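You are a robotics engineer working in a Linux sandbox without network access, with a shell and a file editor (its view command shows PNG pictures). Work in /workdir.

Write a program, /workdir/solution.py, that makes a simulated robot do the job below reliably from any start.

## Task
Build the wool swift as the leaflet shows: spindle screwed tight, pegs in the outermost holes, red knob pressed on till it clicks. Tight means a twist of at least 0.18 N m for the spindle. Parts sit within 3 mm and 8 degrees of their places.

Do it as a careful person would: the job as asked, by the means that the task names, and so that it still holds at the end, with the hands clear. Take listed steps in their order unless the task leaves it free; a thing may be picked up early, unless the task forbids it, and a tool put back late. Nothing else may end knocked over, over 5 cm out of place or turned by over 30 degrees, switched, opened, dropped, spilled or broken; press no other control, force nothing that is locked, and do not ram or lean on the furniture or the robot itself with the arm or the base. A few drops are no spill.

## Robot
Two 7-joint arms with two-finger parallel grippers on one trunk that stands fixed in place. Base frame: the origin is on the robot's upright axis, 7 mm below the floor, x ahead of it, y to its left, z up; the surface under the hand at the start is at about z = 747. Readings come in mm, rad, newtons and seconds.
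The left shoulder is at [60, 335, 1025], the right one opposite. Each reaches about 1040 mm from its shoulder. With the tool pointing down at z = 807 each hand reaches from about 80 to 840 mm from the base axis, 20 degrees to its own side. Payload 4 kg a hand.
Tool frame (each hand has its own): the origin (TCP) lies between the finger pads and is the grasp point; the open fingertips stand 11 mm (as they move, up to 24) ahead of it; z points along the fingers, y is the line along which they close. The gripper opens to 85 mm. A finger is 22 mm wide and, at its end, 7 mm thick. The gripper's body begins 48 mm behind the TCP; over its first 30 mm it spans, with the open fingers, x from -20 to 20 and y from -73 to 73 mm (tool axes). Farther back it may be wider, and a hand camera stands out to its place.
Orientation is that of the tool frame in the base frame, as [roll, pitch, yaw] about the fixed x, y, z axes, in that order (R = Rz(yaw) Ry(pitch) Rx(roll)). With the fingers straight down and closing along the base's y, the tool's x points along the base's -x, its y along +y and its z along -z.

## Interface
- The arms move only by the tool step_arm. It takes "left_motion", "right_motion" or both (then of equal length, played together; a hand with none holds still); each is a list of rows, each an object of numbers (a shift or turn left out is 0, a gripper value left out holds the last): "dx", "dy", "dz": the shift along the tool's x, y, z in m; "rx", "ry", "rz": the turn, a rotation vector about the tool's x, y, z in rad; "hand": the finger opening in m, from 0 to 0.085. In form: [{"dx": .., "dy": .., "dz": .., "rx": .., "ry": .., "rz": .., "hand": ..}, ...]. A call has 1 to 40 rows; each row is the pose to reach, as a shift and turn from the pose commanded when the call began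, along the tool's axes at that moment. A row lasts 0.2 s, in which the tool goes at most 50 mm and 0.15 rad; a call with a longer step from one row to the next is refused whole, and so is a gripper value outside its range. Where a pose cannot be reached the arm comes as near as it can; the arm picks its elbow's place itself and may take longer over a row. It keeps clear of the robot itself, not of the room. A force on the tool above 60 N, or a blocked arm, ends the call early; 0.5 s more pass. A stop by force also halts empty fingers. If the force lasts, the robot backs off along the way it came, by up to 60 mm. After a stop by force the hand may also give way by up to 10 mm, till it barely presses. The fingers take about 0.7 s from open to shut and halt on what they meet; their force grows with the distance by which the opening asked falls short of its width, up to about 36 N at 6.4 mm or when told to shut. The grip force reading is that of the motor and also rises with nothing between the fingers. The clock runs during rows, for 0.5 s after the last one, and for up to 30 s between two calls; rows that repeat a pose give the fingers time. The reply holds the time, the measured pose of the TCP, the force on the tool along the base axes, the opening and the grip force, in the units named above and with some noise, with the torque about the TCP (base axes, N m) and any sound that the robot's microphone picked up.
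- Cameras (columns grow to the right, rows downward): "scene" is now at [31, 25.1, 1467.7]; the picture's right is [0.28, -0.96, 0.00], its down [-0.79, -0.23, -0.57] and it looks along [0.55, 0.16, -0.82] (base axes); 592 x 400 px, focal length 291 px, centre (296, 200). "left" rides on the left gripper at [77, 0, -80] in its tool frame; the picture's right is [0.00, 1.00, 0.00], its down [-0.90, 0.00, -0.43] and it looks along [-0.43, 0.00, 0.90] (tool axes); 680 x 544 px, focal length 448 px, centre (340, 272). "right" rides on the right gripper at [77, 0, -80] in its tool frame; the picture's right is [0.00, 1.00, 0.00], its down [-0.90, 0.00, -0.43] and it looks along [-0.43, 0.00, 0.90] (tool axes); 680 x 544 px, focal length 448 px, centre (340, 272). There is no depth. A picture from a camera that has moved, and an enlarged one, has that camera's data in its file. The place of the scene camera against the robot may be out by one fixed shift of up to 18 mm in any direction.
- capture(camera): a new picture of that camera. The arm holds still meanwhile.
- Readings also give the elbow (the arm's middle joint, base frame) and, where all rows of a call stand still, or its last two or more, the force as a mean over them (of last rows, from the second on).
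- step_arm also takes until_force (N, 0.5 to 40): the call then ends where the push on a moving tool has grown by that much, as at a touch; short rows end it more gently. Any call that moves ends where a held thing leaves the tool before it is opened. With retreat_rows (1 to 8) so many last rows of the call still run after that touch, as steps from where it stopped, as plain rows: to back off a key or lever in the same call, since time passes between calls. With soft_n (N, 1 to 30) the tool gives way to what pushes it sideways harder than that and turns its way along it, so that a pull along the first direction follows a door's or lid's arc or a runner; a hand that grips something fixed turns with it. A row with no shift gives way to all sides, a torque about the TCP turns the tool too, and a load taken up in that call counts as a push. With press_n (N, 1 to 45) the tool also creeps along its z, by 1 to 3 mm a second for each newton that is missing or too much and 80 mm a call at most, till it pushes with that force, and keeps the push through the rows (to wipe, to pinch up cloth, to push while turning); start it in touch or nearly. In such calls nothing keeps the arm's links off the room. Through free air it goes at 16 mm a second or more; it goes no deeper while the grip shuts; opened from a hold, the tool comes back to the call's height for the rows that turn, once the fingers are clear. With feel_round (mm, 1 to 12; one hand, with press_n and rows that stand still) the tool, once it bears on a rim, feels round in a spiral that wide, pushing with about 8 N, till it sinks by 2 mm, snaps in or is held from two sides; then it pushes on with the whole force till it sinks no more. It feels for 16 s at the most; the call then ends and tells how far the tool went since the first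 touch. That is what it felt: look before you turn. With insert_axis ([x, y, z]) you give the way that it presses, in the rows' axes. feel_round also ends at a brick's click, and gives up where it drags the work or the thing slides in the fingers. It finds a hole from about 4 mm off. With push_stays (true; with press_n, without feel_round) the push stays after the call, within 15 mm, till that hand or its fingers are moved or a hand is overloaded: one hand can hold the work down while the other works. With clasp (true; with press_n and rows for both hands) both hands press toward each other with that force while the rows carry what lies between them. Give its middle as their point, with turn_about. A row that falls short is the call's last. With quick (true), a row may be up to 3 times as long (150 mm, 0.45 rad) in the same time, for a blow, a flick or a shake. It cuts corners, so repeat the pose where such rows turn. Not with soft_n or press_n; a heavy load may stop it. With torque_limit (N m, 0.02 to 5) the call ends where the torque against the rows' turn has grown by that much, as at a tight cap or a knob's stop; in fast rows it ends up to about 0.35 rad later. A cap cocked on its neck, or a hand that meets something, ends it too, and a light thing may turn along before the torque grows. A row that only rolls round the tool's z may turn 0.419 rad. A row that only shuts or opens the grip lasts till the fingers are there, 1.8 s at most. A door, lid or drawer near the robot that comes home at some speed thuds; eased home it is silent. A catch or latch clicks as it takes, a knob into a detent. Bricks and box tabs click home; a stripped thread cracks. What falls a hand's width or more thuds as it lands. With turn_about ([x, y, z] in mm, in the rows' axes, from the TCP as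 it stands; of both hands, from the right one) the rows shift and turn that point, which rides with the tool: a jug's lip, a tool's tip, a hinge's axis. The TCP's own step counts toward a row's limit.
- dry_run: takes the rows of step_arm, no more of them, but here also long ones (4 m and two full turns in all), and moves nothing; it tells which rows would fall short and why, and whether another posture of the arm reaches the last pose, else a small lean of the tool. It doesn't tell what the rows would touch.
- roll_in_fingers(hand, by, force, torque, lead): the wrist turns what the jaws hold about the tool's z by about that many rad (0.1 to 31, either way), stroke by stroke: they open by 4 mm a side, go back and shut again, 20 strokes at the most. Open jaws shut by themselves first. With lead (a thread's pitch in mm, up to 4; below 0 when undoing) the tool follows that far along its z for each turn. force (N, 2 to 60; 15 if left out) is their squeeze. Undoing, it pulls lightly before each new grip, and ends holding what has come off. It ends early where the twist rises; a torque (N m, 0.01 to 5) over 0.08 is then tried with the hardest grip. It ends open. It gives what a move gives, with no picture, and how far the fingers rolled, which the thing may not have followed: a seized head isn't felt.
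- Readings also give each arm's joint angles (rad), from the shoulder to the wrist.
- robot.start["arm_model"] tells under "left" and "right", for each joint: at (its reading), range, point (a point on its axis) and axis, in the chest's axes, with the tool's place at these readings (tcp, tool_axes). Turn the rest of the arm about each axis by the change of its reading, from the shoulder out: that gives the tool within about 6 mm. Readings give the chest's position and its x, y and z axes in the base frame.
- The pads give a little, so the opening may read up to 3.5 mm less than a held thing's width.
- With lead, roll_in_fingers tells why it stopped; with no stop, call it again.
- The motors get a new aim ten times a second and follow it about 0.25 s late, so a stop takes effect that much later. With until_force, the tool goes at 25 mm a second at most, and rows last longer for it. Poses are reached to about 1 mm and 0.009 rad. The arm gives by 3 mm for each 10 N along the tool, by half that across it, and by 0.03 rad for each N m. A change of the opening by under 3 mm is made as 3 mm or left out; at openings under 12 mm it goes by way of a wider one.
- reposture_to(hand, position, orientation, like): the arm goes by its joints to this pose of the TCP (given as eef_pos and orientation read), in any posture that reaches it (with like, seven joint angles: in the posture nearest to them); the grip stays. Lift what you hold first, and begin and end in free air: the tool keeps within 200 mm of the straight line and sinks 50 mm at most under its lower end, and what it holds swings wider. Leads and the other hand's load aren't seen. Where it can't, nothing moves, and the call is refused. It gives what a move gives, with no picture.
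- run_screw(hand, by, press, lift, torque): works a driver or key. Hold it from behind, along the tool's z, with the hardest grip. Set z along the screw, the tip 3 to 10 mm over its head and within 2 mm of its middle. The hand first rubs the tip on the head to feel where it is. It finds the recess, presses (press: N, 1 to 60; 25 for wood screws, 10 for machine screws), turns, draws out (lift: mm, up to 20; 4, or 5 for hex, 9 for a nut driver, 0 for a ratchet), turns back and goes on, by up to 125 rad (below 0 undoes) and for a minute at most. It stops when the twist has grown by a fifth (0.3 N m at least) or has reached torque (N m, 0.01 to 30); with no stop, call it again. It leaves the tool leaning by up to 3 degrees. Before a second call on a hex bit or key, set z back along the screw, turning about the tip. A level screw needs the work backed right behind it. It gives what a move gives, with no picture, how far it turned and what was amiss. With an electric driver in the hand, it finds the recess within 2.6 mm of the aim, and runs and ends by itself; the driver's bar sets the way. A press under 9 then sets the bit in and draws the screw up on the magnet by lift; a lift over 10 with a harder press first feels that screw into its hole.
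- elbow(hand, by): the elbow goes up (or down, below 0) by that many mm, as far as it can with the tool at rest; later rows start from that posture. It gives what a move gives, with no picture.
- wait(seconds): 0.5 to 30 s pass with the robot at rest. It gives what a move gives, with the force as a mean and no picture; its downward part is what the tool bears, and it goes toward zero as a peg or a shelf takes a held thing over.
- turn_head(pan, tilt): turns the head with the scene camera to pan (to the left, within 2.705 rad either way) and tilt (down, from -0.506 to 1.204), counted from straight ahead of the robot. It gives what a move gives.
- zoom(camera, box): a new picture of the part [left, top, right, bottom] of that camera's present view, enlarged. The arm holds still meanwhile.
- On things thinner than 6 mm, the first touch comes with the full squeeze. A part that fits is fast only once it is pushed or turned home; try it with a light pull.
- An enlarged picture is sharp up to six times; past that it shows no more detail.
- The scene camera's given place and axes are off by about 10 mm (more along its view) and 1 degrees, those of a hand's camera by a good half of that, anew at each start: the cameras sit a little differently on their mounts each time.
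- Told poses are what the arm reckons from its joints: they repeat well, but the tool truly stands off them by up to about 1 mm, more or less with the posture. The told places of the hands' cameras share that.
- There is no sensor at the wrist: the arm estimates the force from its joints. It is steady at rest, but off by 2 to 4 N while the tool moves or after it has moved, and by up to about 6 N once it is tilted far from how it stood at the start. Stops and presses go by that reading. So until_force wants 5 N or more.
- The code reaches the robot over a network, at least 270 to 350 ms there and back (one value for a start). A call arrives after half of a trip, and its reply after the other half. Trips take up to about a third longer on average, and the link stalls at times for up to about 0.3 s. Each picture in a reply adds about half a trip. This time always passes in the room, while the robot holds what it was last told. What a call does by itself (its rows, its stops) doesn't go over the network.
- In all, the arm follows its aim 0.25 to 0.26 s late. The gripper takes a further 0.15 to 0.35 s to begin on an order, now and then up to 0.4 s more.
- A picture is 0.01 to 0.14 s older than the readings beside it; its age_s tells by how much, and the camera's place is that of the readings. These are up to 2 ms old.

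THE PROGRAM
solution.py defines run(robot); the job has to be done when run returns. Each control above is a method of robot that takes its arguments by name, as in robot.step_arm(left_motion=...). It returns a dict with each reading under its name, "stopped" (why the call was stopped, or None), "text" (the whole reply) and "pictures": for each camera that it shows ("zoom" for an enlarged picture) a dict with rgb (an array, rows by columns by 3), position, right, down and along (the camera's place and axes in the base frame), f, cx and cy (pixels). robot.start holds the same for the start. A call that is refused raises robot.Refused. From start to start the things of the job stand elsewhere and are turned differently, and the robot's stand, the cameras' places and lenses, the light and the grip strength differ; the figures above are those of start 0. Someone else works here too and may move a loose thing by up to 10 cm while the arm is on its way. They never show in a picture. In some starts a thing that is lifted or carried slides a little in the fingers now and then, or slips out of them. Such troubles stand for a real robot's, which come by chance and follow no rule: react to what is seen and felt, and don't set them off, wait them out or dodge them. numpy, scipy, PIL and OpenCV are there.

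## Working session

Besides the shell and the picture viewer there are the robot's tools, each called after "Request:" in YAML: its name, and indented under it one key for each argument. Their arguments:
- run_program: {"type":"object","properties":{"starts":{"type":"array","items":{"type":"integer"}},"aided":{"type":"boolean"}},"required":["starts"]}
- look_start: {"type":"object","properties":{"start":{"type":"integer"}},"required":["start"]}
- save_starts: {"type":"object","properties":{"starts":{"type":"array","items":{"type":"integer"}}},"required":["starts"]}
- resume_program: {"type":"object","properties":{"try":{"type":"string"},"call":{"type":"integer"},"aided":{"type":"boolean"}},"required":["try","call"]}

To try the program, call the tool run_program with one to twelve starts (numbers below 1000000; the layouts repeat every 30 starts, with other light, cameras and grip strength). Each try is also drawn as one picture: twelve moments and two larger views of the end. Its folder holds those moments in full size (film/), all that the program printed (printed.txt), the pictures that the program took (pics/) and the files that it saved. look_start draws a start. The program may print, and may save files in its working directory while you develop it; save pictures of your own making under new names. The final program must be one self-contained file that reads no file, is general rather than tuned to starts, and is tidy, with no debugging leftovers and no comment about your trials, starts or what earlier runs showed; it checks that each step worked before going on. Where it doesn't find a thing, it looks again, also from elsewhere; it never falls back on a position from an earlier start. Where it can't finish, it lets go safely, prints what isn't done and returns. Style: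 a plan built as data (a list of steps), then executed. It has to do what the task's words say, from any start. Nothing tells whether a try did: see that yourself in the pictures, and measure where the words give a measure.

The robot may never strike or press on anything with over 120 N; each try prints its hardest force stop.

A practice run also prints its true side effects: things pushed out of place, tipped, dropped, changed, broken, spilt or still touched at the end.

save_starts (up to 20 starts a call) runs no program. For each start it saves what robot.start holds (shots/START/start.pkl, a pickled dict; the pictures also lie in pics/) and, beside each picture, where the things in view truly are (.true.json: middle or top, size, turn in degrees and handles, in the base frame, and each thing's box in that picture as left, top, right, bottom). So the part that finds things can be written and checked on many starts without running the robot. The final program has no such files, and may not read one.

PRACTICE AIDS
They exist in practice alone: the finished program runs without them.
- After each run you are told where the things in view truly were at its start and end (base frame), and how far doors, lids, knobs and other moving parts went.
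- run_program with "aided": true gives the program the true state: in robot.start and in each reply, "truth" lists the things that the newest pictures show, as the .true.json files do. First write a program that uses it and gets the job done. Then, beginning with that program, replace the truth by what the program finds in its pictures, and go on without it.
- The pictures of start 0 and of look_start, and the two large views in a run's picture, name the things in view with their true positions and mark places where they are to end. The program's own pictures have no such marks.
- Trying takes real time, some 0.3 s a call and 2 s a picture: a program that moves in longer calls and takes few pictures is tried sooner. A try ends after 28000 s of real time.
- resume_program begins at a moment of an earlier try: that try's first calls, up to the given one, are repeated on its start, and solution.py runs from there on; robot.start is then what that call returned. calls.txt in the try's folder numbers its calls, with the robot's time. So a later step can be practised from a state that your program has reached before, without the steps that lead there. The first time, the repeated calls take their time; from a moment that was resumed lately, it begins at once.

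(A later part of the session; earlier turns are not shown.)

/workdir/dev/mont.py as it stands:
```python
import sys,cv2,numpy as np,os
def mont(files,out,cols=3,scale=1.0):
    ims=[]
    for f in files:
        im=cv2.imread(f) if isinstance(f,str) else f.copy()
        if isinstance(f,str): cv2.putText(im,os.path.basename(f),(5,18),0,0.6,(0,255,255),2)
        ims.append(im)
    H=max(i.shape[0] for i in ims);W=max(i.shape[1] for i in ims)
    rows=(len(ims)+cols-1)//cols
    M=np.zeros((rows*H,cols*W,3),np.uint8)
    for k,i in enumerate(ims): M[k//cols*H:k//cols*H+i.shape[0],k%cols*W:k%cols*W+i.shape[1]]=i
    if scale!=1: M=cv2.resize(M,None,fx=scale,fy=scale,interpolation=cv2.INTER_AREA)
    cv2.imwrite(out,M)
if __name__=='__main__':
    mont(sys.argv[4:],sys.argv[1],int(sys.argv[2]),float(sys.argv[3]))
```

```bash
cd /workdir; cat runs/005_start7/printed.txt
```

```text
 1.9 [ 350. -100.  900.] err [-1.  -0.2  0.1] [-2. -2. -2.] None [0.9, -1.2, 1.0] [0.2, 0.13, 0.11] 85.2 0.1
wait 3.7 [ 350. -100.  900.] err [ 0.1 -0.3  0.7] [ 1. -0. -2.] None [0.2, -1.3, 0.6] [0.17, 0.06, 0.05] 85.2 0.1
time: 3.7
left_eef_pos: [439.6, 133.6, 1071.6]
left_orientation: [3.141, -0.002, -3.141]
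left_ft_force: [0.1, 0.1, 0.2]
left_mean force: [0.21, 0.09, 0.08]
left_wrist_torque: [0.0, 0.03, 0.02]
left_finger_gap: 85.2
left_gripper_force: 0.0
left_joint angles: [0.079, 0.333, -0.565, 1.428, 0.178, 1.433, 2.498]
left_elbow: [195.0, 326.1, 1423.1]
right_eef_pos: [350.1, -100.3, 900.7]
right_orientation: [3.141, 0.0, 3.14]
right_ft_force: [0.2, -1.3, 0.6]
right_mean force: [0.23, -1.2, 0.65]
right_wrist_torque: [0.17, 0.06, 0.05]
right_finger_gap: 85.2
right_gripper_force: 0.1
right_joint angles: [0.126, 0.435, -0.728, 1.96, 0.372, 0.881, 2.093]
right_elbow: [233.0, -315.0, 1408.1]
chest position: [0.1, -0.0, 1025.0]
chest axes: [[1.0, 0.0, 0.0], [0.0, 1.0, 0.0], [0.0, 0.0, 1.0]]
head pan, tilt: [0.096, 1.019]
 4.7 [ 350.3 -100.   900. ] err [-0.1 -0.3  0.7] [ 1. -0. -2.] None [0.2, -1.1, 0.6] [0.13, 0.06, 0.06] 85.2 0.1
 5.7 [ 350.6 -100.   900. ] err [-0.4 -0.3  0.7] [ 1. -0. -2.] None [0.4, -1.2, 0.6] [0.16, 0.08, 0.05] 85.2 0.0
 6.7 [ 351. -100.  900.] err [-0.1 -0.2  0.8] [ 1. -0. -2.] None [-0.5, -1.3, 0.4] [0.12, -0.07, 0.06] 85.2 0.0
 7.7 [ 352. -100.  900.] err [-0.3 -0.1  0.6] [ 1. -0. -2.] None [-0.2, -1.2, 0.2] [0.07, -0.08, 0.01] 85.2 0.0
 8.6 [352.  -99.5 900. ] err [-0.4 -0.6  0.6] [ 1. -0. -2.] None [-0.3, -1.2, 0.2] [0.08, -0.06, 0.02] 85.2 0.1
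 9.6 [352. -99. 900.] err [-0.4  0.1  0.6] [ 1. -2. -2.] None [-0.2, -1.9, -0.4] [0.17, -0.12, 0.03] 85.2 0.1
 10.6 [351. -99. 900.] err [-0.3  0.   0.5] [ 1. -0. -2.] None [0.4, -2.2, -0.4] [0.29, -0.05, 0.07] 85.2 0.1
 11.6 [ 350. -100.  900.] err [-0.3 -0.3  0.7] [ 2. -2. -2.] None [0.8, -1.5, 0.1] [0.23, 0.07, 0.1] 85.2 0.1
 12.6 [ 350. -100.  895.] err [-0.2 -0.2  0.3] [ 1. -0. -2.] None [0.4, -1.2, 1.1] [0.12, 0.09, 0.2] 85.2 0.1
 13.6 [ 350. -100.  890.] err [0.  0.1 0.5] [ 1. -2. -2.] None [0.0, -0.4, 0.1] [-0.02, 0.01, 0.24] 85.2 0.0
 14.6 [ 350. -100.  880.] err [-0.8  0.   0.5] [ 1. -0. -2.] None [0.0, -0.7, -0.4] [0.04, 0.01, 0.1] 85.2 0.1
 15.7 [ 350. -100.  860.] err [-0.5 -0.2  0.6] [ 1. -0. -2.] None [-0.4, -0.6, 0.1] [0.1, -0.01, 0.2] 85.2 0.1
 16.9 [ 350. -100.  840.] err [-0.3  0.1  0.5] [ 1. -0. -2.] None [-0.8, -0.5, -0.5] [0.09, -0.05, 0.26] 85.2 0.1
 17.9 [ 350.5 -100.   839. ] err [ 0.  -0.2  0.4] [ 1. -0. -2.] None [-0.6, -0.1, 0.1] [-0.05, -0.07, 0.19] 85.2 0.0
 18.9 [ 350.5 -100.   830. ] err [-0.9  0.1  0.1] [ 1. -0. -2.] None [-0.7, -1.7, 1.1] [0.3, -0.13, 0.16] 85.2 0.0
 20.5 [ 350. -100.  860.] err [-0.2 -0.5  0.5] [ 2. -2. -2.] None [0.6, -0.1, -0.6] [-0.14, 0.01, -0.04] 85.2 0.0
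 21.9 [ 350. -100.  830.] err [-0.4 -0.1 -0.1] [ 1. -0. -2.] None [-0.7, 0.1, -0.5] [-0.17, -0.09, 0.21] 85.2 0.0
 23.4 [ 450. -100.  900.] err [-0.2 -0.4 -0.1] [ 2. -0. -2.] None [0.0, -0.6, 0.1] [-0.02, -0.05, 0.09] 85.2 0.1
 24.8 [ 350. -100.  900.] err [-0.9 -0.5  0.1] [-0. -5. -2.] None [1.7, -1.0, -0.6] [0.34, 0.23, 0.13] 85.2 0.1
 26.2 [ 350. -200.  900.] err [-0.2 -0.8  0.3] [ 4. -1. -2.] None [0.9, 0.9, 0.4] [-0.19, 0.32, 0.1] 85.2 0.0
 27.6 [ 350. -100.  900.] err [-0.3  0.2  0.1] [-2.  0. -2.] None [-0.5, 0.0, 0.2] [-0.1, -0.25, 0.07] 85.2 0.1
 29.0 [ 350. -100. 1000.] err [-0.1  0.2  0.1] [ 2. -3. -2.] None [0.9, -1.6, 0.2] [0.12, 0.11, -0.01] 85.2 0.0
 30.4 [ 350. -100.  900.] err [-0.7  0.   0.4] [-1.  0. -2.] None [1.4, -0.7, 0.1] [0.05, 0.17, 0.1] 85.2 0.0
 32.2 [ 350. -100.  900.] err [-0.5 -0.4  0.8] [-1.  0. -2.] None [1.6, -1.0, 0.3] [0.07, 0.24, 0.1] 60.4 0.0
 34.2 [ 350. -100.  900.] err [-0.5 -0.4  0.8] [-1.  0. -2.] None [1.5, -0.8, 0.2] [0.05, 0.22, 0.11] 40.4 0.0
 36.3 [ 350. -100.  900.] err [-0.5 -0.4  0.8] [-1.  0. -2.] None [1.6, -1.0, 0.3] [0.09, 0.24, 0.11] 20.4 0.0
 38.3 [ 350. -100.  900.] err [-0.5 -0.4  0.8] [-1.  0. -2.] None [1.4, -0.8, 0.2] [0.05, 0.21, 0.12] 0.0 32.1
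 40.1 [ 350. -100.  790.] err [-1.  -0.2 -0.1] [-1.  0. -2.] None [0.7, -0.4, 0.0] [0.08, 0.16, 0.11] 0.0 32.1
 43.1 [ 350. -100.  760.] err [-0.5 -0.1 13.2] [-1.  0. -2.] stopped in row 11 (right hand): the force on the tool changed by as much as was asked; the commanded pose now lies on the row's line, as far along as the tool got [1.7, -1.4, 0.5] [0.16, 0.22, 0.09] 0.0 32.2
time: 43.1
left_eef_pos: [439.6, 133.6, 1071.6]
left_orientation: [3.141, -0.002, -3.141]
left_ft_force: [0.4, 0.0, -0.2]
left_wrist_torque: [-0.03, 0.17, -0.07]
left_finger_gap: 85.2
left_gripper_force: 0.1
left_joint angles: [0.079, 0.333, -0.565, 1.428, 0.178, 1.433, 2.498]
left_elbow: [194.9, 326.1, 1422.9]
right_eef_pos: [349.5, -100.1, 773.2]
right_orientation: [-3.141, 0.0, 3.14]
right_ft_force: [1.7, -1.4, 0.5]
right_wrist_torque: [0.16, 0.22, 0.09]
right_finger_gap: 0.0
right_gripper_force: 32.2
right_joint angles: [0.312, 0.681, -0.497, 2.096, 0.651, 0.518, 1.843]
right_elbow: [311.0, -255.2, 1354.0]
right joints allow a turn about the tool's z of: [6.283, -1.745]
chest position: [0.1, -0.0, 1025.0]
chest axes: [[1.0, 0.0, 0.0], [0.0, 1.0, 0.0], [0.0, 0.0, 1.0]]
head pan, tilt: [0.096, 1.019]
stopped in row 11 (right hand): the force on the tool changed by as much as was asked; the commanded pose now lies on the row's line, as far along as the tool got
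wait 44.9 [ 350. -100.  760.] err [-0.3 -0.2 13.2] [-1. -2. -2.] None [1.8, -1.5, 0.1] [0.17, 0.25, 0.09] 0.0 31.8
 45.9 [ 350. -100.  780.] err [-0.2 -0.6 13.5] [ 2. -2. -2.] None [1.1, -0.4, -1.9] [-0.02, 0.23, -0.06] 0.0 32.7
 50.4 [ 349.8 -100.6  771.5] err [-0.4  0.1 11.3] [-1.  0. -2.] stopped in row 19 (right hand): the force on the tool changed by as much as was asked; the commanded pose now lies on the row's line, as far along as the tool got [0.8, 1.8, 2.9] [-0.3, 0.16, 0.19] 0.0 32.6
1.745]
chest position: [0.1, -0.0, 1025.0]
chest axes: [[1.0, 0.0, 0.0], [0.0, 1.0, 0.0], [0.0, 0.0, 1.0]]
head pan, tilt: [0.096, 1.019]
stopped in row 19 (right hand): the force on the tool changed by as much as was asked; the commanded pose now lies on the row's line, as far along as the tool got
 51.4 [ 349.8 -100.6  791.5] err [-0.1  0.  12.1] [ 2. -2. -2.] None [0.8, -0.4, -0.5] [0.02, 0.16, -0.07] 0.0 31.6
 53.0 [ 349.7 -100.6  803.6] err [-0.1  0.2 -0.4] [-0.  7. -2.] None [0.4, -1.2, -1.2] [0.12, 0.08, -0.04] 63.2 0.1
 61.5 [ 349.7 -100.6  764.6] err [-0.2  0.7 -0.2] [-0.  7. -2.] None [0.5, -0.6, 1.4] [0.06, 0.11, 0.23] 84.8 0.0
 62.9 [ 349.7 -100.6  864.6] err [0.3 0.3 0.4] [ 2.  4. -2.] None [0.7, 0.3, -0.4] [-0.14, 0.14, 0.0] 84.8 0.0
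{'stopped': None, 'text': 'right hand would fall short: row 2 (row 2: joint 4 at its end (1 is at the shoulder); short by 208.0 mm and 0.0 rad; no clear posture reaches the last pose from here)', 'right hand would fall short': 'row 2 (row 2: joint 4 at its end (1 is at the shoulder); short by 208.0 mm and 0.0 rad; no clear posture reaches the last pose from here)', 'truth': [{'name': 'swift base', 'centre': [516.0, 101.0, 758.0], 'size': [270.0, 30.0, 18.0], 'yaw': -46.0, 'tilt': 0, 'foot_top_z': [749.0, 767.0]}, {'name': 'cross foot', 'centre': [408.0, 258.0, 758.0], 'size': [270.0, 30.0, 18.0], 'yaw': 175.0, 'tilt': 0, 'foot_top_z': [749.0, 767.0]}, {'name': 'thick washer', 'centre': [525.0, -275.0, 774.0], 'size': [42.0, 42.0, 9.0], 'yaw': -167.0, 'tilt': 0, 'foot_top_z': [769.0, 778.0]}, {'name': 'swift arm', 'centre': [452.0, 393.0, 757.0], 'size': [460.0, 30.0, 16.0], 'yaw': -176.0, 'tilt': 0, 'foot_top_z': [749.0, 765.0]}, {'name': 'swift arm', 'centre': [544.0, 506.0, 757.0], 'size': [460.0, 30.0, 16.0], 'yaw': 3.0, 'tilt': 180, 'foot_top_z': [749.0, 765.0]}, {'name': 'skein peg', 'centre': [432.0, -230.0, 811.0], 'size': [18.0, 18.0, 112.0], 'yaw': -167.0, 'tilt': 0, 'foot_top_z': [755.0, 867.0]}, {'name': 'skein peg', 'centre': [481.0, -219.0, 811.0], 'size': [18.0, 18.0, 112.0], 'yaw': -167.0, 'tilt': 0, 'foot_top_z': [755.0, 867.0]}, {'name': 'skein peg', 'centre': [530.0, -208.0, 811.0], 'size': [18.0, 18.0, 112.0], 'yaw': -167.0, 'tilt': 0, 'foot_top_z': [755.0, 867.0]}, {'name': 'skein peg', 'centre': [579.0, -197.0, 811.0], 'size': [18.0, 18.0, 112.0], 'yaw': -167.0, 'tilt': 0, 'foot_top_z': [755.0, 867.0]}, {'name': 'spindle', 'centre': [297.0, -357.0, 768.0], 'size': [38.0, 37.0, 89.0], 'yaw': 44.0, 'tilt': 90, 'foot_top_z': [749.0, 786.0]}, {'name': 'red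 knob', 'centre': [590.0, -261.0, 780.0], 'size': [22.0, 22.0, 22.0], 'yaw': -77.0, 'tilt': 0, 'foot_top_z': [769.0, 791.0]}, {'name': 'drilled block', 'centre': [513.0, -247.0, 762.0], 'size': [120.0, 200.0, 26.0], 'yaw': -77.0, 'tilt': 0, 'foot_top_z': [749.0, 775.0]}, {'name': 'leaflet', 'centre': [787.0, 150.0, 882.0], 'size': [420.0, 193.0, 265.0], 'yaw': -86.0, 'tilt': 0, 'foot_top_z': [749.0, 1015.0]}], 'pictures': {}}
{'stopped': None, 'text': 'right hand would fall short: row 2 (row 2: joint 6, 7 at its end (1 is at the shoulder); short by 1.0 mm and 1.03 rad; another posture of the arm reaches the last pose)', 'right hand would fall short': 'row 2 (row 2: joint 6, 7 at its end (1 is at the shoulder); short by 1.0 mm and 1.03 rad; another posture of the arm reaches the last pose)', 'truth': [{'name': 'swift base', 'centre': [516.0, 101.0, 758.0], 'size': [270.0, 30.0, 18.0], 'yaw': -46.0, 'tilt': 0, 'foot_top_z': [749.0, 767.0]}, {'name': 'cross foot', 'centre': [408.0, 258.0, 758.0], 'size': [270.0, 30.0, 18.0], 'yaw': 175.0, 'tilt': 0, 'foot_top_z': [749.0, 767.0]}, {'name': 'thick washer', 'centre': [525.0, -275.0, 774.0], 'size': [42.0, 42.0, 9.0], 'yaw': -167.0, 'tilt': 0, 'foot_top_z': [769.0, 778.0]}, {'name': 'swift arm', 'centre': [452.0, 393.0, 757.0], 'size': [460.0, 30.0, 16.0], 'yaw': -176.0, 'tilt': 0, 'foot_top_z': [749.0, 765.0]}, {'name': 'swift arm', 'centre': [544.0, 506.0, 757.0], 'size': [460.0, 30.0, 16.0], 'yaw': 3.0, 'tilt': 180, 'foot_top_z': [749.0, 765.0]}, {'name': 'skein peg', 'centre': [432.0, -230.0, 811.0], 'size': [18.0, 18.0, 112.0], 'yaw': -167.0, 'tilt': 0, 'foot_top_z': [755.0, 867.0]}, {'name': 'skein peg', 'centre': [481.0, -219.0, 811.0], 'size': [18.0, 18.0, 112.0], 'yaw': -167.0, 'tilt': 0, 'foot_top_z': [755.0, 867.0]},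 {'name': 'skein peg', 'centre': [530.0, -208.0, 811.0], 'size': [18.0, 18.0, 112.0], 'yaw': -167.0, 'tilt': 0, 'foot_top_z': [755.0, 867.0]}, {'name': 'skein peg', 'centre': [579.0, -197.0, 811.0], 'size': [18.0, 18.0, 112.0], 'yaw': -167.0, 'tilt': 0, 'foot_top_z': [755.0, 867.0]}, {'name': 'spindle', 'centre': [297.0, -357.0, 768.0], 'size': [38.0, 37.0, 89.0], 'yaw': 44.0, 'tilt': 90, 'foot_top_z': [749.0, 786.0]}, {'name': 'red knob', 'centre': [590.0, -261.0, 780.0], 'size': [22.0, 22.0, 22.0], 'yaw': -77.0, 'tilt': 0, 'foot_top_z': [769.0, 791.0]}, {'name': 'drilled block', 'centre': [513.0, -247.0, 762.0], 'size': [120.0, 200.0, 26.0], 'yaw': -77.0, 'tilt': 0, 'foot_top_z': [749.0, 775.0]}, {'name': 'leaflet', 'centre': [787.0, 150.0, 882.0], 'size': [420.0, 193.0, 265.0], 'yaw': -86.0, 'tilt': 0, 'foot_top_z': [749.0, 1015.0]}], 'pictures': {}}
{'stopped': None, 'text': 'every row is in reach', 'every row is in reach': '', 'truth': [{'name': 'swift base', 'centre': [516.0, 101.0, 758.0], 'size': [270.0, 30.0, 18.0], 'yaw': -46.0, 'tilt': 0, 'foot_top_z': [749.0, 767.0]}, {'name': 'cross foot', 'centre': [408.0, 258.0, 758.0], 'size': [270.0, 30.0, 18.0], 'yaw': 175.0, 'tilt': 0, 'foot_top_z': [749.0, 767.0]}, {'name': 'thick washer', 'centre': [525.0, -275.0, 774.0], 'size': [42.0, 42.0, 9.0], 'yaw': -167.0, 'tilt': 0, 'foot_top_z': [769.0, 778.0]}, {'name': 'swift arm', 'centre': [452.0, 393.0, 757.0], 'size': [460.0, 30.0, 16.0], 'yaw': -176.0, 'tilt': 0, 'foot_top_z': [749.0, 765.0]}, {'name': 'swift arm', 'centre': [544.0, 506.0, 757.0], 'size': [460.0, 30.0, 16.0], 'yaw': 3.0, 'tilt': 180, 'foot_top_z': [749.0, 765.0]}, {'name': 'skein peg', 'centre': [432.0, -230.0, 811.0], 'size': [18.0, 18.0, 112.0], 'yaw': -167.0, 'tilt': 0, 'foot_top_z': [755.0, 867.0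]}, {'name': 'skein peg', 'centre': [481.0, -219.0, 811.0], 'size': [18.0, 18.0, 112.0], 'yaw': -167.0, 'tilt': 0, 'foot_top_z': [755.0, 867.0]}, {'name': 'skein peg', 'centre': [530.0, -208.0, 811.0], 'size': [18.0, 18.0, 112.0], 'yaw': -167.0, 'tilt': 0, 'foot_top_z': [755.0, 867.0]}, {'name': 'skein peg', 'centre': [579.0, -197.0, 811.0], 'size': [18.0, 18.0, 112.0], 'yaw': -167.0, 'tilt': 0, 'foot_top_z': [755.0, 867.0]}, {'name': 'spindle', 'centre': [297.0, -357.0, 768.0], 'size': [38.0, 37.0, 89.0], 'yaw': 44.0, 'tilt': 90, 'foot_top_z': [749.0, 786.0]}, {'name': 'red knob', 'centre': [590.0, -261.0, 780.0], 'size': [22.0, 22.0, 22.0], 'yaw': -77.0, 'tilt': 0, 'foot_top_z': [769.0, 791.0]}, {'name': 'drilled block', 'centre': [513.0, -247.0, 762.0], 'size': [120.0, 200.0, 26.0], 'yaw': -77.0, 'tilt': 0, 'foot_top_z': [749.0, 775.0]}, {'name': 'leaflet', 'centre': [787.0, 150.0, 882.0], 'size': [420.0, 193.0, 265.0], 'yaw': -86.0, 'tilt': 0, 'foot_top_z': [749.0, 1015.0]}], 'pictures': {}}
{'stopped': None, 'text': 'right hand would fall short: row 1 (row 1: the arm would meet the other arm; short by 73.0 mm and 0.0 rad; no clear posture reaches the last pose from here; it does with the tool turned by [0.192, 0.192, 0.0] rad about the base axes)', 'right hand would fall short': 'row 1 (row 1: the arm would meet the other arm; short by 73.0 mm and 0.0 rad; no clear posture reaches the last pose from here; it does with the tool turned by [0.192, 0.192, 0.0] rad about the base axes)', 'truth': [{'name': 'swift base', 'centre': [516.0, 101.0, 758.0], 'size': [270.0, 30.0, 18.0], 'yaw': -46.0, 'tilt': 0, 'foot_top_z': [749.0, 767.0]}, {'name': 'cross foot', 'centre': [408.0, 258.0, 758.0], 'size': [270.0, 30.0, 18.0], 'yaw': 175.0, 'tilt': 0, 'foot_top_z': [749.0, 767.0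]}, {'name': 'thick washer', 'centre': [525.0, -275.0, 774.0], 'size': [42.0, 42.0, 9.0], 'yaw': -167.0, 'tilt': 0, 'foot_top_z': [769.0, 778.0]}, {'name': 'swift arm', 'centre': [452.0, 393.0, 757.0], 'size': [460.0, 30.0, 16.0], 'yaw': -176.0, 'tilt': 0, 'foot_top_z': [749.0, 765.0]}, {'name': 'swift arm', 'centre': [544.0, 506.0, 757.0], 'size': [460.0, 30.0, 16.0], 'yaw': 3.0, 'tilt': 180, 'foot_top_z': [749.0, 765.0]}, {'name': 'skein peg', 'centre': [432.0, -230.0, 811.0], 'size': [18.0, 18.0, 112.0], 'yaw': -167.0, 'tilt': 0, 'foot_top_z': [755.0, 867.0]}, {'name': 'skein peg', 'centre': [481.0, -219.0, 811.0], 'size': [18.0, 18.0, 112.0], 'yaw': -167.0, 'tilt': 0, 'foot_top_z': [755.0, 867.0]}, {'name': 'skein peg', 'centre': [530.0, -208.0, 811.0], 'size': [18.0, 18.0, 112.0], 'yaw': -167.0, 'tilt': 0, 'foot_top_z': [755.0, 867.0]}, {'name': 'skein peg', 'centre': [579.0, -197.0, 811.0], 'size': [18.0, 18.0, 112.0], 'yaw': -167.0, 'tilt': 0, 'foot_top_z': [755.0, 867.0]}, {'name': 'spindle', 'centre': [297.0, -357.0, 768.0], 'size': [38.0, 37.0, 89.0], 'yaw': 44.0, 'tilt': 90, 'foot_top_z': [749.0, 786.0]}, {'name': 'red knob', 'centre': [590.0, -261.0, 780.0], 'size': [22.0, 22.0, 22.0], 'yaw': -77.0, 'tilt': 0, 'foot_top_z': [769.0, 791.0]}, {'name': 'drilled block', 'centre': [513.0, -247.0, 762.0], 'size': [120.0, 200.0, 26.0], 'yaw': -77.0, 'tilt': 0, 'foot_top_z': [749.0, 775.0]}, {'name': 'leaflet', 'centre': [787.0, 150.0, 882.0], 'size': [420.0, 193.0, 265.0], 'yaw': -86.0, 'tilt': 0, 'foot_top_z': [749.0, 1015.0]}], 'pictures': {}}
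{'stopped': None, 'text': 'every row is in reach', 'every row is in reach': '', 'truth': [{'name': 'swift base', 'centre': [516.0, 101.0, 758.0], 'size': [270.0, 30.0, 18.0], 'yaw': -46.0, 'tilt': 0, 'foot_top_z': [749.0, 767.0]}, {'name': 'cross foot', 'centre': [408.0, 258.0, 758.0], 'size': [270.0, 30.0, 18.0], 'yaw': 175.0, 'tilt': 0, 'foot_top_z': [749.0, 767.0]}, {'name': 'thick washer', 'centre': [525.0, -275.0, 774.0], 'size': [42.0, 42.0, 9.0], 'yaw': -167.0, 'tilt': 0, 'foot_top_z': [769.0, 778.0]}, {'name': 'swift arm', 'centre': [452.0, 393.0, 757.0], 'size': [460.0, 30.0, 16.0], 'yaw': -176.0, 'tilt': 0, 'foot_top_z': [749.0, 765.0]}, {'name': 'swift arm', 'centre': [544.0, 506.0, 757.0], 'size': [460.0, 30.0, 16.0], 'yaw': 3.0, 'tilt': 180, 'foot_top_z': [749.0, 765.0]}, {'name': 'skein peg', 'centre': [432.0, -230.0, 811.0], 'size': [18.0, 18.0, 112.0], 'yaw': -167.0, 'tilt': 0, 'foot_top_z': [755.0, 867.0]}, {'name': 'skein peg', 'centre': [481.0, -219.0, 811.0], 'size': [18.0, 18.0, 112.0], 'yaw': -167.0, 'tilt': 0, 'foot_top_z': [755.0, 867.0]}, {'name': 'skein peg', 'centre': [530.0, -208.0, 811.0], 'size': [18.0, 18.0, 112.0], 'yaw': -167.0, 'tilt': 0, 'foot_top_z': [755.0, 867.0]}, {'name': 'skein peg', 'centre': [579.0, -197.0, 811.0], 'size': [18.0, 18.0, 112.0], 'yaw': -167.0, 'tilt': 0, 'foot_top_z': [755.0, 867.0]}, {'name': 'spindle', 'centre': [297.0, -357.0, 768.0], 'size': [38.0, 37.0, 89.0], 'yaw': 44.0, 'tilt': 90, 'foot_top_z': [749.0, 786.0]}, {'name': 'red knob', 'centre': [590.0, -261.0, 780.0], 'size': [22.0, 22.0, 22.0], 'yaw': -77.0, 'tilt': 0, 'foot_top_z': [769.0, 791.0]}, {'name': 'drilled block', 'centre': [513.0, -247.0, 762.0], 'size': [120.0, 200.0, 26.0], 'yaw': -77.0, 'tilt': 0, 'foot_top_z': [749.0, 775.0]}, {'name': 'leaflet',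 'centre': [787.0, 150.0, 882.0], 'size': [420.0, 193.0, 265.0], 'yaw': -86.0, 'tilt': 0, 'foot_top_z': [749.0, 1015.0]}], 'pictures': {}}
```

```bash
cd /workdir && cat > dev/x1.py <<'EOF'
import numpy as np, pickle, os, sys
from scipy.spatial.transform import Rotation as Rot
np.set_printoptions(precision=2,suppress=True,linewidth=200)
D=np.radians
Z=np.array([0,0,1.])
def rpy(o): return Rot.from_euler('xyz', o).as_matrix()
def hd(a): return np.array([np.cos(D(a)),np.sin(D(a)),0])
def down(yaw, lean=0.0):
    x=hd(yaw); z=-Z
    return np.c_[x,np.cross(z,x),z]@Rot.from_rotvec([0,D(lean),0]).as_matrix()
STD=('time','left','right','chest','head')
class B:
    def __init__(s,robot):
        s.r=robot; s.log=[]; s.last=robot.wait(seconds=0.5); s.C={h:s.pose(h) for h in ('left','right')}
    def pose(s,h): return rpy(s.last[h+'_orientation']),np.array(s.last[h+'_eef_pos'],float)
    def show(s,h,t=''):
        L=s.last; R1,p1=s.pose(h)
        ex=[l for l in L['text'].split('\n') if not l.startswith(('time','left_','right_','chest','head','left joints','right joints'))]
        print(t,h[0],L['time'],p1,'e',p1-s.C[h][1],'F',L[h+'_ft_force'],'T',L[h+'_wrist_torque'],'g',L[h+'_finger_gap'],L[h+'_gripper_force'],ex or '')
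    def move(s,h,R,p,hand=None,step=40,ast=0.14,extra=0,t=None,**kw):
        if R is None: R=s.C[h][0]
        p=np.array(p,float)
        R0,p0=s.C[h]
        d=R0.T@(p-p0); w=Rot.from_matrix(R0.T@R).as_rotvec()
        n=min(40-extra,max(1,int(np.ceil(max(np.linalg.norm(d)/step,np.linalg.norm(w)/ast)))))
        rows=[dict(zip(['dx','dy','dz','rx','ry','rz'],map(float,np.r_[d/1000,w]*i/n))) for i in list(range(1,n+1))+[n]*extra]
        if hand is not None:
            for r in rows: r['hand']=hand/1000
        s.last=s.r.step_arm(**{h+'_motion':rows},**kw)
        s.C[h]=(R,p)
        if t is not None or s.last['stopped'] or kw or np.linalg.norm(s.pose(h)[1]-p)>2: s.show(h,t or '')
        if s.last['stopped'] or 'press_n' in kw or 'soft_n' in kw: s.C[h]=s.pose(h)
        return s.last
    def rel(s,h,d,**kw): return s.move(h,None,s.C[h][1]+np.array(d),**kw)
    def grip(s,h,g):
        s.last=s.r.step_arm(**{h+'_motion':[dict(hand=g/1000)]}); s.show(h,'grip')
    def call(s,name,h,**kw):
        s.last=getattr(s.r,name)(hand=h,**kw); s.show(h,name); s.C[h]=s.pose(h)
    def snap(s,h,tag='',names=()):
        r=s.r.capture(camera=h); p=r['pictures'][h]
        s.log.append(dict(tag=tag,cam=h,pic=p,pose=s.pose(h) if h!='scene' else None,truth=r.get('truth'),gap=s.last.get(h+'_finger_gap')))
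        s.T={}
        for t in r.get('truth',[]):
            s.T.setdefault(t['name'],[]).append(t)
            if t['name'] in names: print('   ',t['name'],t['centre'],t['yaw'],t['tilt'],t['foot_top_z'])
        return p
    def zoom(s,h,pic,P,k,tag=''):
        d=np.array(P)-pic['position']; u=pic['cx']+pic['f']*(d@pic['right'])/(d@pic['along']); v=pic['cy']+pic['f']*(d@pic['down'])/(d@pic['along'])
        H,W=pic['rgb'].shape[:2]; w,hh=W/k/2,H/k/2
        u=min(max(u,w),W-w); v=min(max(v,hh),H-hh)
        r=s.r.zoom(camera=h,box=[int(u-w),int(v-hh),int(u-w)+int(2*w),int(v-hh)+int(2*hh)]); p=r['pictures']['zoom']
        s.log.append(dict(tag=tag+'_z',cam=h,pic=p,pose=s.pose(h) if h!='scene' else None))
        return p
    def save(s):
        pickle.dump(s.log,open('log.pkl','wb'))
def run(robot):
    b=B(robot)
    try: go(b,robot)
    finally: b.save()
L,Rr='left','right'
EOF
cat dev/x1.py > solution.py; cat >> solution.py <<'EOF'
def go(b,robot):
    zt=732.3
    H=np.array([440,10,zt])
    # base
    R=down(268)
    b.move(L,R,[548,48,zt+100],hand=55)
    b.move(L,R,[549.4,48,zt+25],step=20,extra=1); b.grip(L,0); b.snap(L)
    b.rel(L,[0,0,30]); b.move(L,down(270),H+[0,40,55]); b.rel(L,[0,0,-24],step=10); b.rel(L,[0,0,-10],step=2,until_force=6); b.grip(L,55)
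    b.rel(L,[0,0,80]); b.snap(L,names=['swift base'])
    # foot
    P=np.array([563,203,zt])+32*hd(9)
    R=down(189)
    b.move(L,R,P+100*Z); b.move(L,R,P+25*Z,step=20,extra=1); b.grip(L,0); b.snap(L)
    b.rel(L,[0,0,50]); b.move(L,down(180),H+[32,0,75]); b.rel(L,[0,0,-26],step=10); b.snap(L,names=['swift base','cross foot'])
    b.rel(L,[0,0,-28],step=2,until_force=8); b.snap(L,names=['swift base','cross foot']); b.grip(L,50); b.rel(L,[0,0,80]); b.snap(L,names=['swift base','cross foot'])
    b.move(L,down(200),[400,350,1000])
    # spindle
    a=hd(-85); P=np.array([404,-193,zt+18.5])-3*a
    R=down(95,45)
    b.move(Rr,R,P+100*Z,hand=65); b.snap(Rr,names=['spindle']); b.move(Rr,R,P-12*R[:,2],step=20,extra=1,t='at'); b.grip(Rr,0); b.snap(Rr)
    b.rel(Rr,[0,0,100]); b.snap(Rr,names=['spindle'])
    R=down(225,-45)
    b.move(Rr,R,H+(18+41.5+60)*Z-12*R[:,2],t='up'); b.rel(Rr,[0,0,-56],step=15,extra=2)
    pic=b.snap(Rr,names=['spindle','cross foot']); b.snap('scene')
EOF
```

```text
(no output)
```

Request:
run_program:
  starts: [23]
  aided: true

```text
start 23: the program ran to its end; ended at 58 s after 37 calls; force stops 0; side effects: swift spindle is still touched; picture: runs/006_start23/film.png
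truly, at the start (base frame, mm): swift base middle [548.0, 8.0, 741.0], turned 88.0 degrees; cross foot middle [563.0, 203.0, 741.0], turned 9.0 degrees; thick washer middle [510.0, -384.0, 757.0], turned 174.0 degrees; swift arm middle [545.0, 311.0, 740.0], turned 0.0 degrees; swift arm middle [481.0, 390.0, 740.0], turned 0.0 degrees; skein peg middle [437.0, -311.0, 794.0], turned 174.0 degrees; skein peg middle [487.0, -317.0, 794.0], turned 174.0 degrees; skein peg middle [537.0, -322.0, 794.0], turned 174.0 degrees; skein peg middle [587.0, -327.0, 794.0], turned 174.0 degrees; spindle middle [404.0, -193.0, 751.0], turned 5.0 degrees; red knob middle [577.0, -391.0, 763.0], turned -96.0 degrees; drilled block middle [508.0, -354.0, 745.0], turned -96.0 degrees; leaflet middle [806.0, -63.0, 865.0], turned -101.0 degrees
truly, at the end (base frame, mm): swift base middle [440.0, 10.0, 741.0], turned 90.0 degrees; cross foot middle [440.0, 10.0, 741.0], turned 1.0 degrees; thick washer middle [510.0, -384.0, 757.0], turned 174.0 degrees; swift arm middle [545.0, 311.0, 740.0], turned 0.0 degrees; swift arm middle [481.0, 390.0, 740.0], turned 0.0 degrees; spindle middle [440.0, 11.0, 800.0], turned 135.0 degrees; leaflet middle [806.0, -63.0, 865.0], turned -101.0 degrees; drilled block middle [508.0, -354.0, 745.0], turned -96.0 degrees
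grip l 7.7 [548.6  47.5 757.6] e [-0.8 -0.5  0.3] F [0.8, -1.5, 0.5] T [0.05, 0.06, -0.12] g 29.9 26.6 
 l 14.6 [440.   49.8 757.5] e [ 0.  -0.2  4.2] F [0.6, 0.1, 0.1] T [-0.25, 0.2, 0.01] g 29.9 26.6 ["stopped in row 5 (left hand): the force on the tool changed by as much as was asked; the commanded pose now lies on the row's line, as far along as the tool got"]
grip l 16.2 [440.   49.8 757.5] e [0. 0. 0.] F [0.7, -0.1, 0.2] T [-0.2, 0.2, 0.02] g 55.7 0.0 
    swift base [440.0, 11.0, 741.0] 90.0 0 [732.0, 750.0]
grip l 24.4 [594.2 207.3 756.6] e [-0.41 -0.71 -0.7 ] F [1.4, 0.0, -0.7] T [-0.19, -0.01, -0.06] g 29.9 26.7 
    swift base [440.0, 11.0, 741.0] 90.0 0 [732.0, 750.0]
    cross foot [440.0, 10.0, 765.0] 0.0 0 [756.0, 775.0]
 l 33.3 [472.4  10.4 762.9] e [0.4 0.4 9.6] F [-0.3, -0.2, -1.2] T [0.06, -0.23, -0.09] g 29.9 26.3 ["stopped in row 12 (left hand): the force on the tool changed by as much as was asked; the commanded pose now lies on the row's line, as far along as the tool got"]
    swift base [440.0, 10.0, 741.0] 90.0 0 [732.0, 750.0]
    cross foot [440.0, 10.0, 747.0] 0.0 0 [738.0, 757.0]
grip l 35.2 [471.5   8.9 763. ] e [-0.9 -1.5  0.1] F [0.1, 0.1, -0.4] T [0.11, -0.06, -0.21] g 50.5 0.0 
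    swift base [440.0, 10.0, 741.0] 90.0 0 [732.0, 750.0]
    cross foot [440.0, 10.0, 741.0] 1.0 0 [732.0, 750.0]
    spindle [404.0, -193.0, 751.0] 5.0 90 [732.0, 769.0]
at r 45.9 [ 404.4 -198.3  759.7] e [-0.08  0.16  0.41] F [0.9, 1.5, 1.8] T [-0.38, -0.14, 0.11] g 65.2 0.1 
grip r 48.0 [ 404.2 -198.3  759.7] e [-0.28  0.16  0.41] F [0.8, 1.5, 1.8] T [-0.39, -0.13, 0.11] g 38.0 26.2 
    spindle [404.0, -193.0, 851.0] 5.0 90 [832.0, 870.0]
up r 55.3 [434.4   4.5 861.3] e [0.4  0.5  1.01] F [-1.9, 1.2, 1.4] T [-0.29, -0.26, -0.08] g 38.0 26.9 
    cross foot [440.0, 10.0, 741.0] 1.0 0 [732.0, 750.0]
    spindle [440.0, 11.0, 800.0] 135.0 0 [755.0, 845.0]
```

```bash
cd /workdir && d=$(ls -d runs/* | tail -1); head -12 $d/printed.txt | cut -c1-300; python3 dev/mont.py tmp/a.png 4 0.65 $(ls $d/pics/*.png | tail -n +4)
```

```text
grip l 7.7 [548.6  47.5 757.6] e [-0.8 -0.5  0.3] F [0.8, -1.5, 0.5] T [0.05, 0.06, -0.12] g 29.9 26.6 
 l 14.6 [440.   49.8 757.5] e [ 0.  -0.2  4.2] F [0.6, 0.1, 0.1] T [-0.25, 0.2, 0.01] g 29.9 26.6 ["stopped in row 5 (left hand): the force on the tool changed by as much as was asked; the commanded pose now lies on the row's line, as far along as the tool got"]
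grip l 16.2 [440.   49.8 757.5] e [0. 0. 0.] F [0.7, -0.1, 0.2] T [-0.2, 0.2, 0.02] g 55.7 0.0 
    swift base [440.0, 11.0, 741.0] 90.0 0 [732.0, 750.0]
grip l 24.4 [594.2 207.3 756.6] e [-0.41 -0.71 -0.7 ] F [1.4, 0.0, -0.7] T [-0.19, -0.01, -0.06] g 29.9 26.7 
    swift base [440.0, 11.0, 741.0] 90.0 0 [732.0, 750.0]
    cross foot [440.0, 10.0, 765.0] 0.0 0 [756.0, 775.0]
 l 33.3 [472.4  10.4 762.9] e [0.4 0.4 9.6] F [-0.3, -0.2, -1.2] T [0.06, -0.23, -0.09] g 29.9 26.3 ["stopped in row 12 (left hand): the force on the tool changed by as much as was asked; the commanded pose now lies on the row's line, as far along as the tool got"]
    swift base [440.0, 10.0, 741.0] 90.0 0 [732.0, 750.0]
    cross foot [440.0, 10.0, 747.0] 0.0 0 [738.0, 757.0]
grip l 35.2 [471.5   8.9 763. ] e [-0.9 -1.5  0.1] F [0.1, 0.1, -0.4] T [0.11, -0.06, -0.21] g 50.5 0.0 
    swift base [440.0, 10.0, 741.0] 90.0 0 [732.0, 750.0]
```

View /workdir/tmp/a.png

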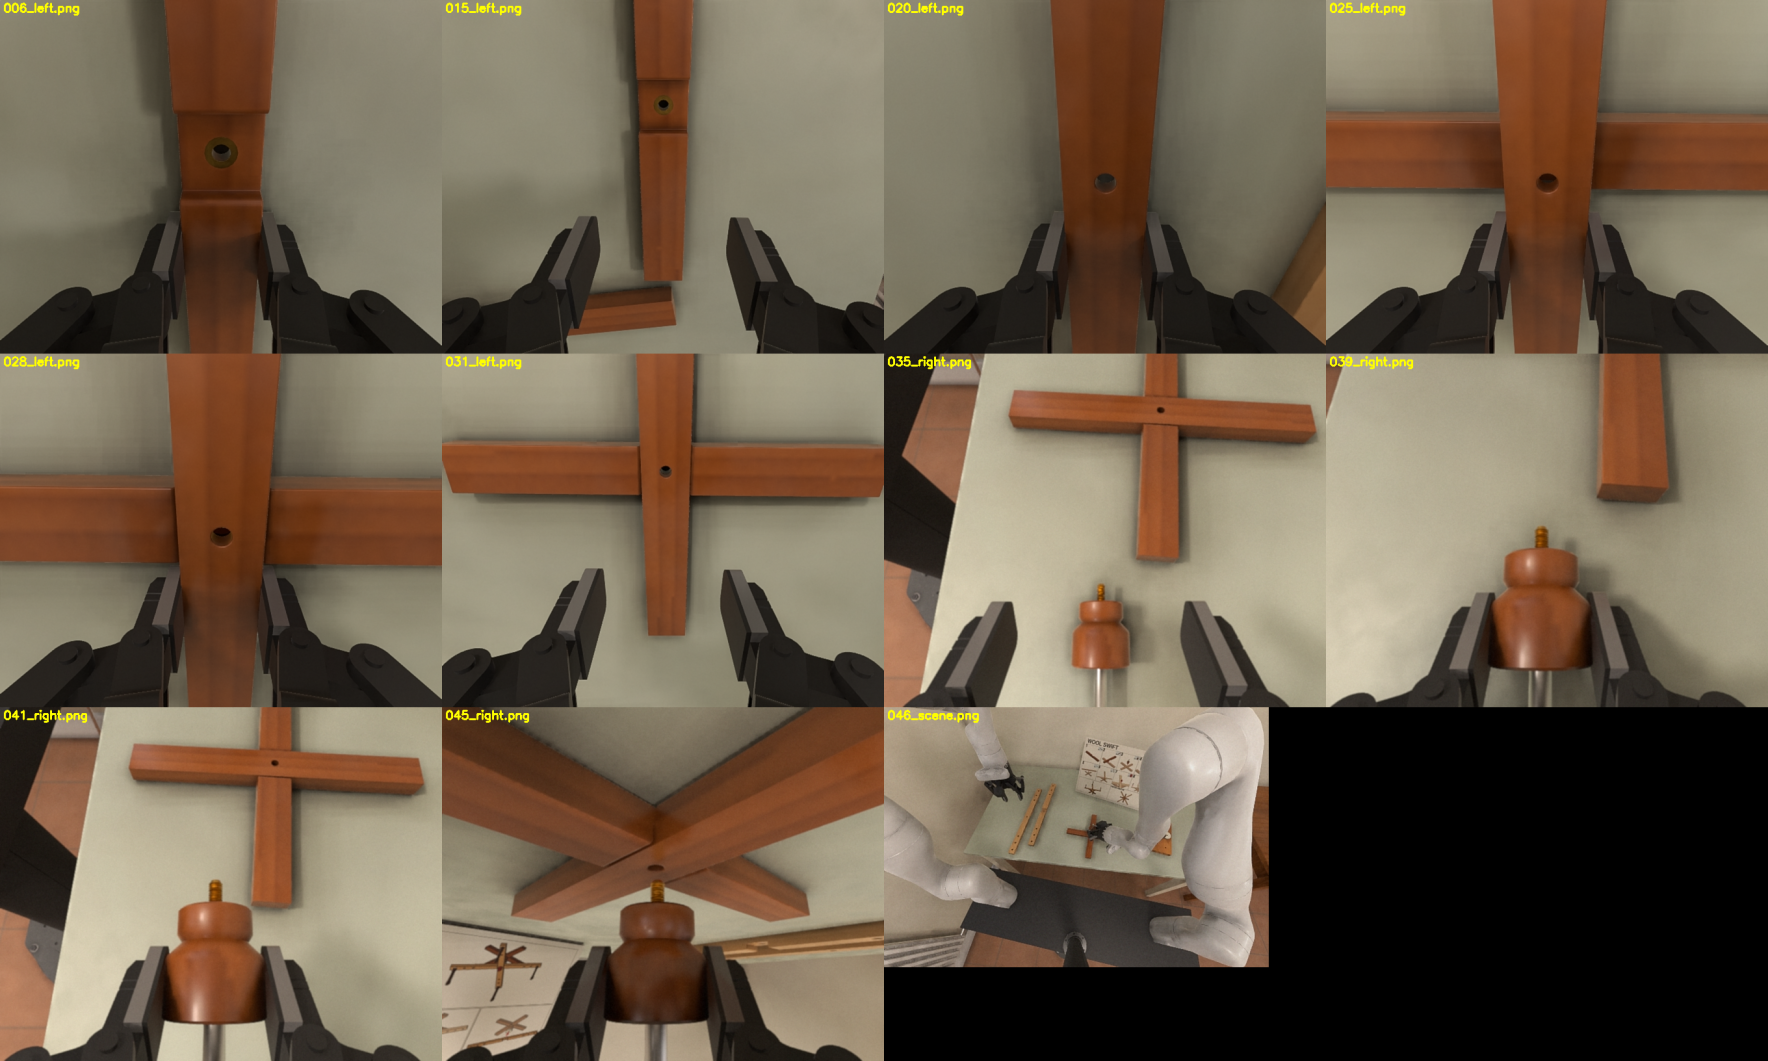

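```bash
cd /workdir && cat dev/x1.py > solution.py; cat >> solution.py <<'EOF'
def go(b,robot):
    zt=732.3
    H=np.array([440,10,zt])
    N=['spindle','cross foot','swift base']
    b.rel(Rr,[0.2,-0.4,0])
    b.rel(Rr,[0,0,-18],step=1,until_force=6); b.snap(Rr,names=N)
    b.grip(Rr,60); b.snap(Rr,names=N)
    b.rel(Rr,-80*b.C[Rr][0][:,2]+20*Z)
    R=down(100)
    b.move(Rr,R,H+130*Z); b.snap(Rr,names=N)
    b.move(L,down(90,-40),H+[0,120,100],hand=55); b.rel(L,[0,0,-73],step=15); b.grip(L,0)
    b.move(Rr,R,H+(18+3+40)*Z,step=15,extra=1,t='at'); b.snap(Rr,names=N); b.snap('scene')
    for i in range(5):
        b.call('roll_in_fingers',Rr,by=6.28,force=15,torque=0.3,lead=1.0)
        b.snap(Rr,names=N)
EOF
```

```text
(no output)
```

Request:
resume_program:
  try: "006_start23"
  call: 37
  aided: true

```text
start 23: the program ran to its end; ended at 246 s after 25 calls; force stops 0; side effects: none; picture: runs/007_start23/film.png
truly, at the start (base frame, mm): swift base middle [548.0, 8.0, 741.0], turned 88.0 degrees; cross foot middle [563.0, 203.0, 741.0], turned 9.0 degrees; thick washer middle [510.0, -384.0, 757.0], turned 174.0 degrees; swift arm middle [545.0, 311.0, 740.0], turned 0.0 degrees; swift arm middle [481.0, 390.0, 740.0], turned 0.0 degrees; skein peg middle [437.0, -311.0, 794.0], turned 174.0 degrees; skein peg middle [487.0, -317.0, 794.0], turned 174.0 degrees; skein peg middle [537.0, -322.0, 794.0], turned 174.0 degrees; skein peg middle [587.0, -327.0, 794.0], turned 174.0 degrees; spindle middle [404.0, -193.0, 751.0], turned 5.0 degrees; red knob middle [577.0, -391.0, 763.0], turned -96.0 degrees; drilled block middle [508.0, -354.0, 745.0], turned -96.0 degrees; leaflet middle [806.0, -63.0, 865.0], turned -101.0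 degrees
truly, at the end (base frame, mm): swift base middle [447.0, 16.0, 741.0], turned -172.0 degrees; cross foot middle [447.0, 16.0, 741.0], turned 99.0 degrees; thick washer middle [510.0, -384.0, 757.0], turned 174.0 degrees; swift arm middle [545.0, 311.0, 740.0], turned 0.0 degrees; swift arm middle [481.0, 390.0, 740.0], turned 0.0 degrees; skein peg middle [442.0, -317.0, 795.0], turned 174.0 degrees; skein peg middle [487.0, -317.0, 794.0], turned 174.0 degrees; skein peg middle [537.0, -322.0, 794.0], turned 174.0 degrees; skein peg middle [587.0, -327.0, 794.0], turned 174.0 degrees; spindle middle [447.0, 16.0, 782.0], turned -176.0 degrees; red knob middle [577.0, -391.0, 763.0], turned -96.0 degrees; leaflet middle [806.0, -63.0, 865.0], turned -101.0 degrees; drilled block middle [508.0, -354.0, 745.0], turned -96.0 degrees
.3] F [0.0, -0.3, 0.1] T [0.12, -0.12, -0.1] g 55.7 0.1 ['left hand out of reach, approached as far as the arm can: row 14 (row 14: joint 7 at its end (1 is at the shoulder); short by 14.0 mm and 0.105 rad)']
 l 81.4 [433.  156.2 828.1] e [-7.  26.2 68.8] F [-0.4, -0.1, 0.2] T [0.21, -0.33, -0.07] g 55.7 0.2 ['left hand out of reach, approached as far as the arm can: row 2 (row 2: joint 7 at its end (1 is at the shoulder); short by 6.0 mm and 0.0 rad)']
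grip l 83.0 [433.  156.3 828.3] e [-7.  26.3 69. ] F [-0.6, 0.3, -0.2] T [0.05, -0.24, -0.16] g 0.0 21.9 
at r 85.1 [448.9  18.1 782.1] e [  8.9   8.1 -11.2] F [0.1, -1.3, 9.6] T [0.06, 0.09, 0.01] g 60.3 0.0 
    swift base [440.0, 11.0, 741.0] 91.0 0 [732.0, 750.0]
    cross foot [440.0, 11.0, 741.0] 0.0 0 [732.0, 750.0]
    spindle [440.0, 11.0, 786.0] 136.0 0 [742.0, 831.0]
roll_in_fingers r 109.9 [448.8  18.4 781.9] e [  8.8   8.4 -11.4] F [-0.2, 0.5, 1.8] T [-0.09, -0.06, -0.05] g 55.7 0.0 ['fingers rolled: 6.283', 'strokes: 3']
    swift base [450.0, 11.0, 741.0] -43.0 0 [732.0, 750.0]
    cross foot [450.0, 11.0, 741.0] -132.0 0 [732.0, 750.0]
    spindle [450.0, 11.0, 786.0] 154.0 0 [741.0, 830.0]
roll_in_fingers r 143.9 [448.7  18.8 781.5] e [-0.1  0.4 -0.4] F [-1.1, -0.7, 0.5] T [0.16, -0.14, 0.06] g 54.8 0.1 ['fingers rolled: 6.283', 'strokes: 3']
    swift base [450.0, 13.0, 741.0] -76.0 0 [732.0, 750.0]
    cross foot [450.0, 13.0, 741.0] -165.0 0 [732.0, 750.0]
    spindle [450.0, 13.0, 785.0] -176.0 0 [740.0, 829.0]
roll_in_fingers r 176.9 [448.8  19.6 782. ] e [0.1 0.8 0.5] F [-1.9, 0.1, -0.9] T [0.02, -0.34, -0.01] g 54.8 0.1 ['fingers rolled: 6.283', 'strokes: 3']
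    swift base [450.0, 14.0, 741.0] -99.0 0 [732.0, 750.0]
    cross foot [450.0, 14.0, 741.0] 172.0 0 [732.0, 750.0]
    spindle [450.0, 14.0, 784.0] -174.0 0 [739.0, 828.0]
roll_in_fingers r 210.6 [448.1  19.4 781.6] e [-0.7 -0.2 -0.4] F [-0.3, -1.3, 0.3] T [0.23, -0.09, -0.01] g 54.8 0.0 ['fingers rolled: 6.283', 'strokes: 3']
    swift base [449.0, 15.0, 741.0] -153.0 0 [732.0, 750.0]
    cross foot [449.0, 15.0, 741.0] 118.0 0 [732.0, 750.0]
    spindle [449.0, 15.0, 783.0] -175.0 0 [738.0, 827.0]
roll_in_fingers r 245.0 [446.6  19.3 781.9] e [-1.5 -0.1  0.3] F [-0.6, -1.6, 1.2] T [0.27, -0.09, -0.06] g 54.8 0.2 ['fingers rolled: 6.283', 'strokes: 3']
    swift base [447.0, 16.0, 741.0] -172.0 0 [732.0, 750.0]
    cross foot [447.0, 16.0, 741.0] 99.0 0 [732.0, 750.0]
    spindle [447.0, 16.0, 782.0] -176.0 0 [738.0, 827.0]
```

```bash
cd /workdir && d=$(ls -d runs/* | tail -1); head -22 $d/printed.txt | cut -c1-400; python3 dev/mont.py tmp/a.png 4 0.55 $(ls $d/pics/*.png | tail -n 10 | head -8)
```

```text
 r 65.5 [434.1   3.8 790.8] e [-0.2  0.1  4.2] F [-1.6, 1.8, 1.5] T [-0.12, -0.29, -0.13] g 38.0 26.4 ["stopped in row 18 (right hand): the force on the tool changed by as much as was asked; the commanded pose now lies on the row's line, as far along as the tool got"]
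    swift base [440.0, 11.0, 741.0] 91.0 0 [732.0, 750.0]
    cross foot [440.0, 11.0, 741.0] 0.0 0 [732.0, 750.0]
    spindle [440.0, 11.0, 786.0] 136.0 0 [742.0, 831.0]
grip r 67.7 [434.1   3.8 790.9] e [0.  0.  0.1] F [-1.4, 2.1, 1.2] T [-0.32, -0.28, -0.11] g 60.3 0.1 
    swift base [440.0, 11.0, 741.0] 91.0 0 [732.0, 750.0]
    cross foot [440.0, 11.0, 741.0] 0.0 0 [732.0, 750.0]
    spindle [440.0, 11.0, 786.0] 136.0 0 [742.0, 831.0]
 r 70.4 [402.4 -28.2 853.5] e [  8.69   7.9  -13.66] F [-1.5, 0.6, 2.1] T [-0.27, -0.04, 0.04] g 60.3 0.1 ['right hand out of reach, approached as far as the arm can: row 3 (row 3: joint 4, 7 at its end (1 is at the shoulder); short by 18.0 mm and 0.0 rad)']
 r 74.7 [448.4  18.7 848.1] e [  8.4   8.7 -14.2] F [-1.9, 0.5, 1.1] T [-0.08, -0.22, 0.02] g 60.3 0.1 
    swift base [440.0, 11.0, 741.0] 91.0 0 [732.0, 750.0]
    cross foot [440.0, 11.0, 741.0] 0.0 0 [732.0, 750.0]
    spindle [440.0, 11.0, 786.0] 136.0 0 [742.0, 831.0]
 l 79.9 [436.  155.7 851.6] e [-4.  25.7 19.3] F [0.0, -0.3, 0.1] T [0.12, -0.12, -0.1] g 55.7 0.1 ['left hand out of reach, approached as far as the arm can: row 14 (row 14: joint 7 at its end (1 is at the shoulder); short by 14.0 mm and 0.105 rad)']
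 l 81.4 [433.  156.2 828.1] e [-7.  26.2 68.8] F [-0.4, -0.1, 0.2] T [0.21, -0.33, -0.07] g 55.7 0.2 ['left hand out of reach, approached as far as the arm can: row 2 (row 2: joint 7 at its end (1 is at the shoulder); short by 6.0 mm and 0.0 rad)']
grip l 83.0 [433.  156.3 828.3] e [-7.  26.3 69. ] F [-0.6, 0.3, -0.2] T [0.05, -0.24, -0.16] g 0.0 21.9 
at r 85.1 [448.9  18.1 782.1] e [  8.9   8.1 -11.2] F [0.1, -1.3, 9.6] T [0.06, 0.09, 0.01] g 60.3 0.0 
    swift base [440.0, 11.0, 741.0] 91.0 0 [732.0, 750.0]
    cross foot [440.0, 11.0, 741.0] 0.0 0 [732.0, 750.0]
    spindle [440.0, 11.0, 786.0] 136.0 0 [742.0, 831.0]
roll_in_fingers r 109.9 [448.8  18.4 781.9] e [  8.8   8.4 -11.4] F [-0.2, 0.5, 1.8] T [-0.09, -0.06, -0.05] g 55.7 0.0 ['fingers rolled: 6.283', 'strokes: 3']
    swift base [450.0, 11.0, 741.0] -43.0 0 [732.0, 750.0]
```

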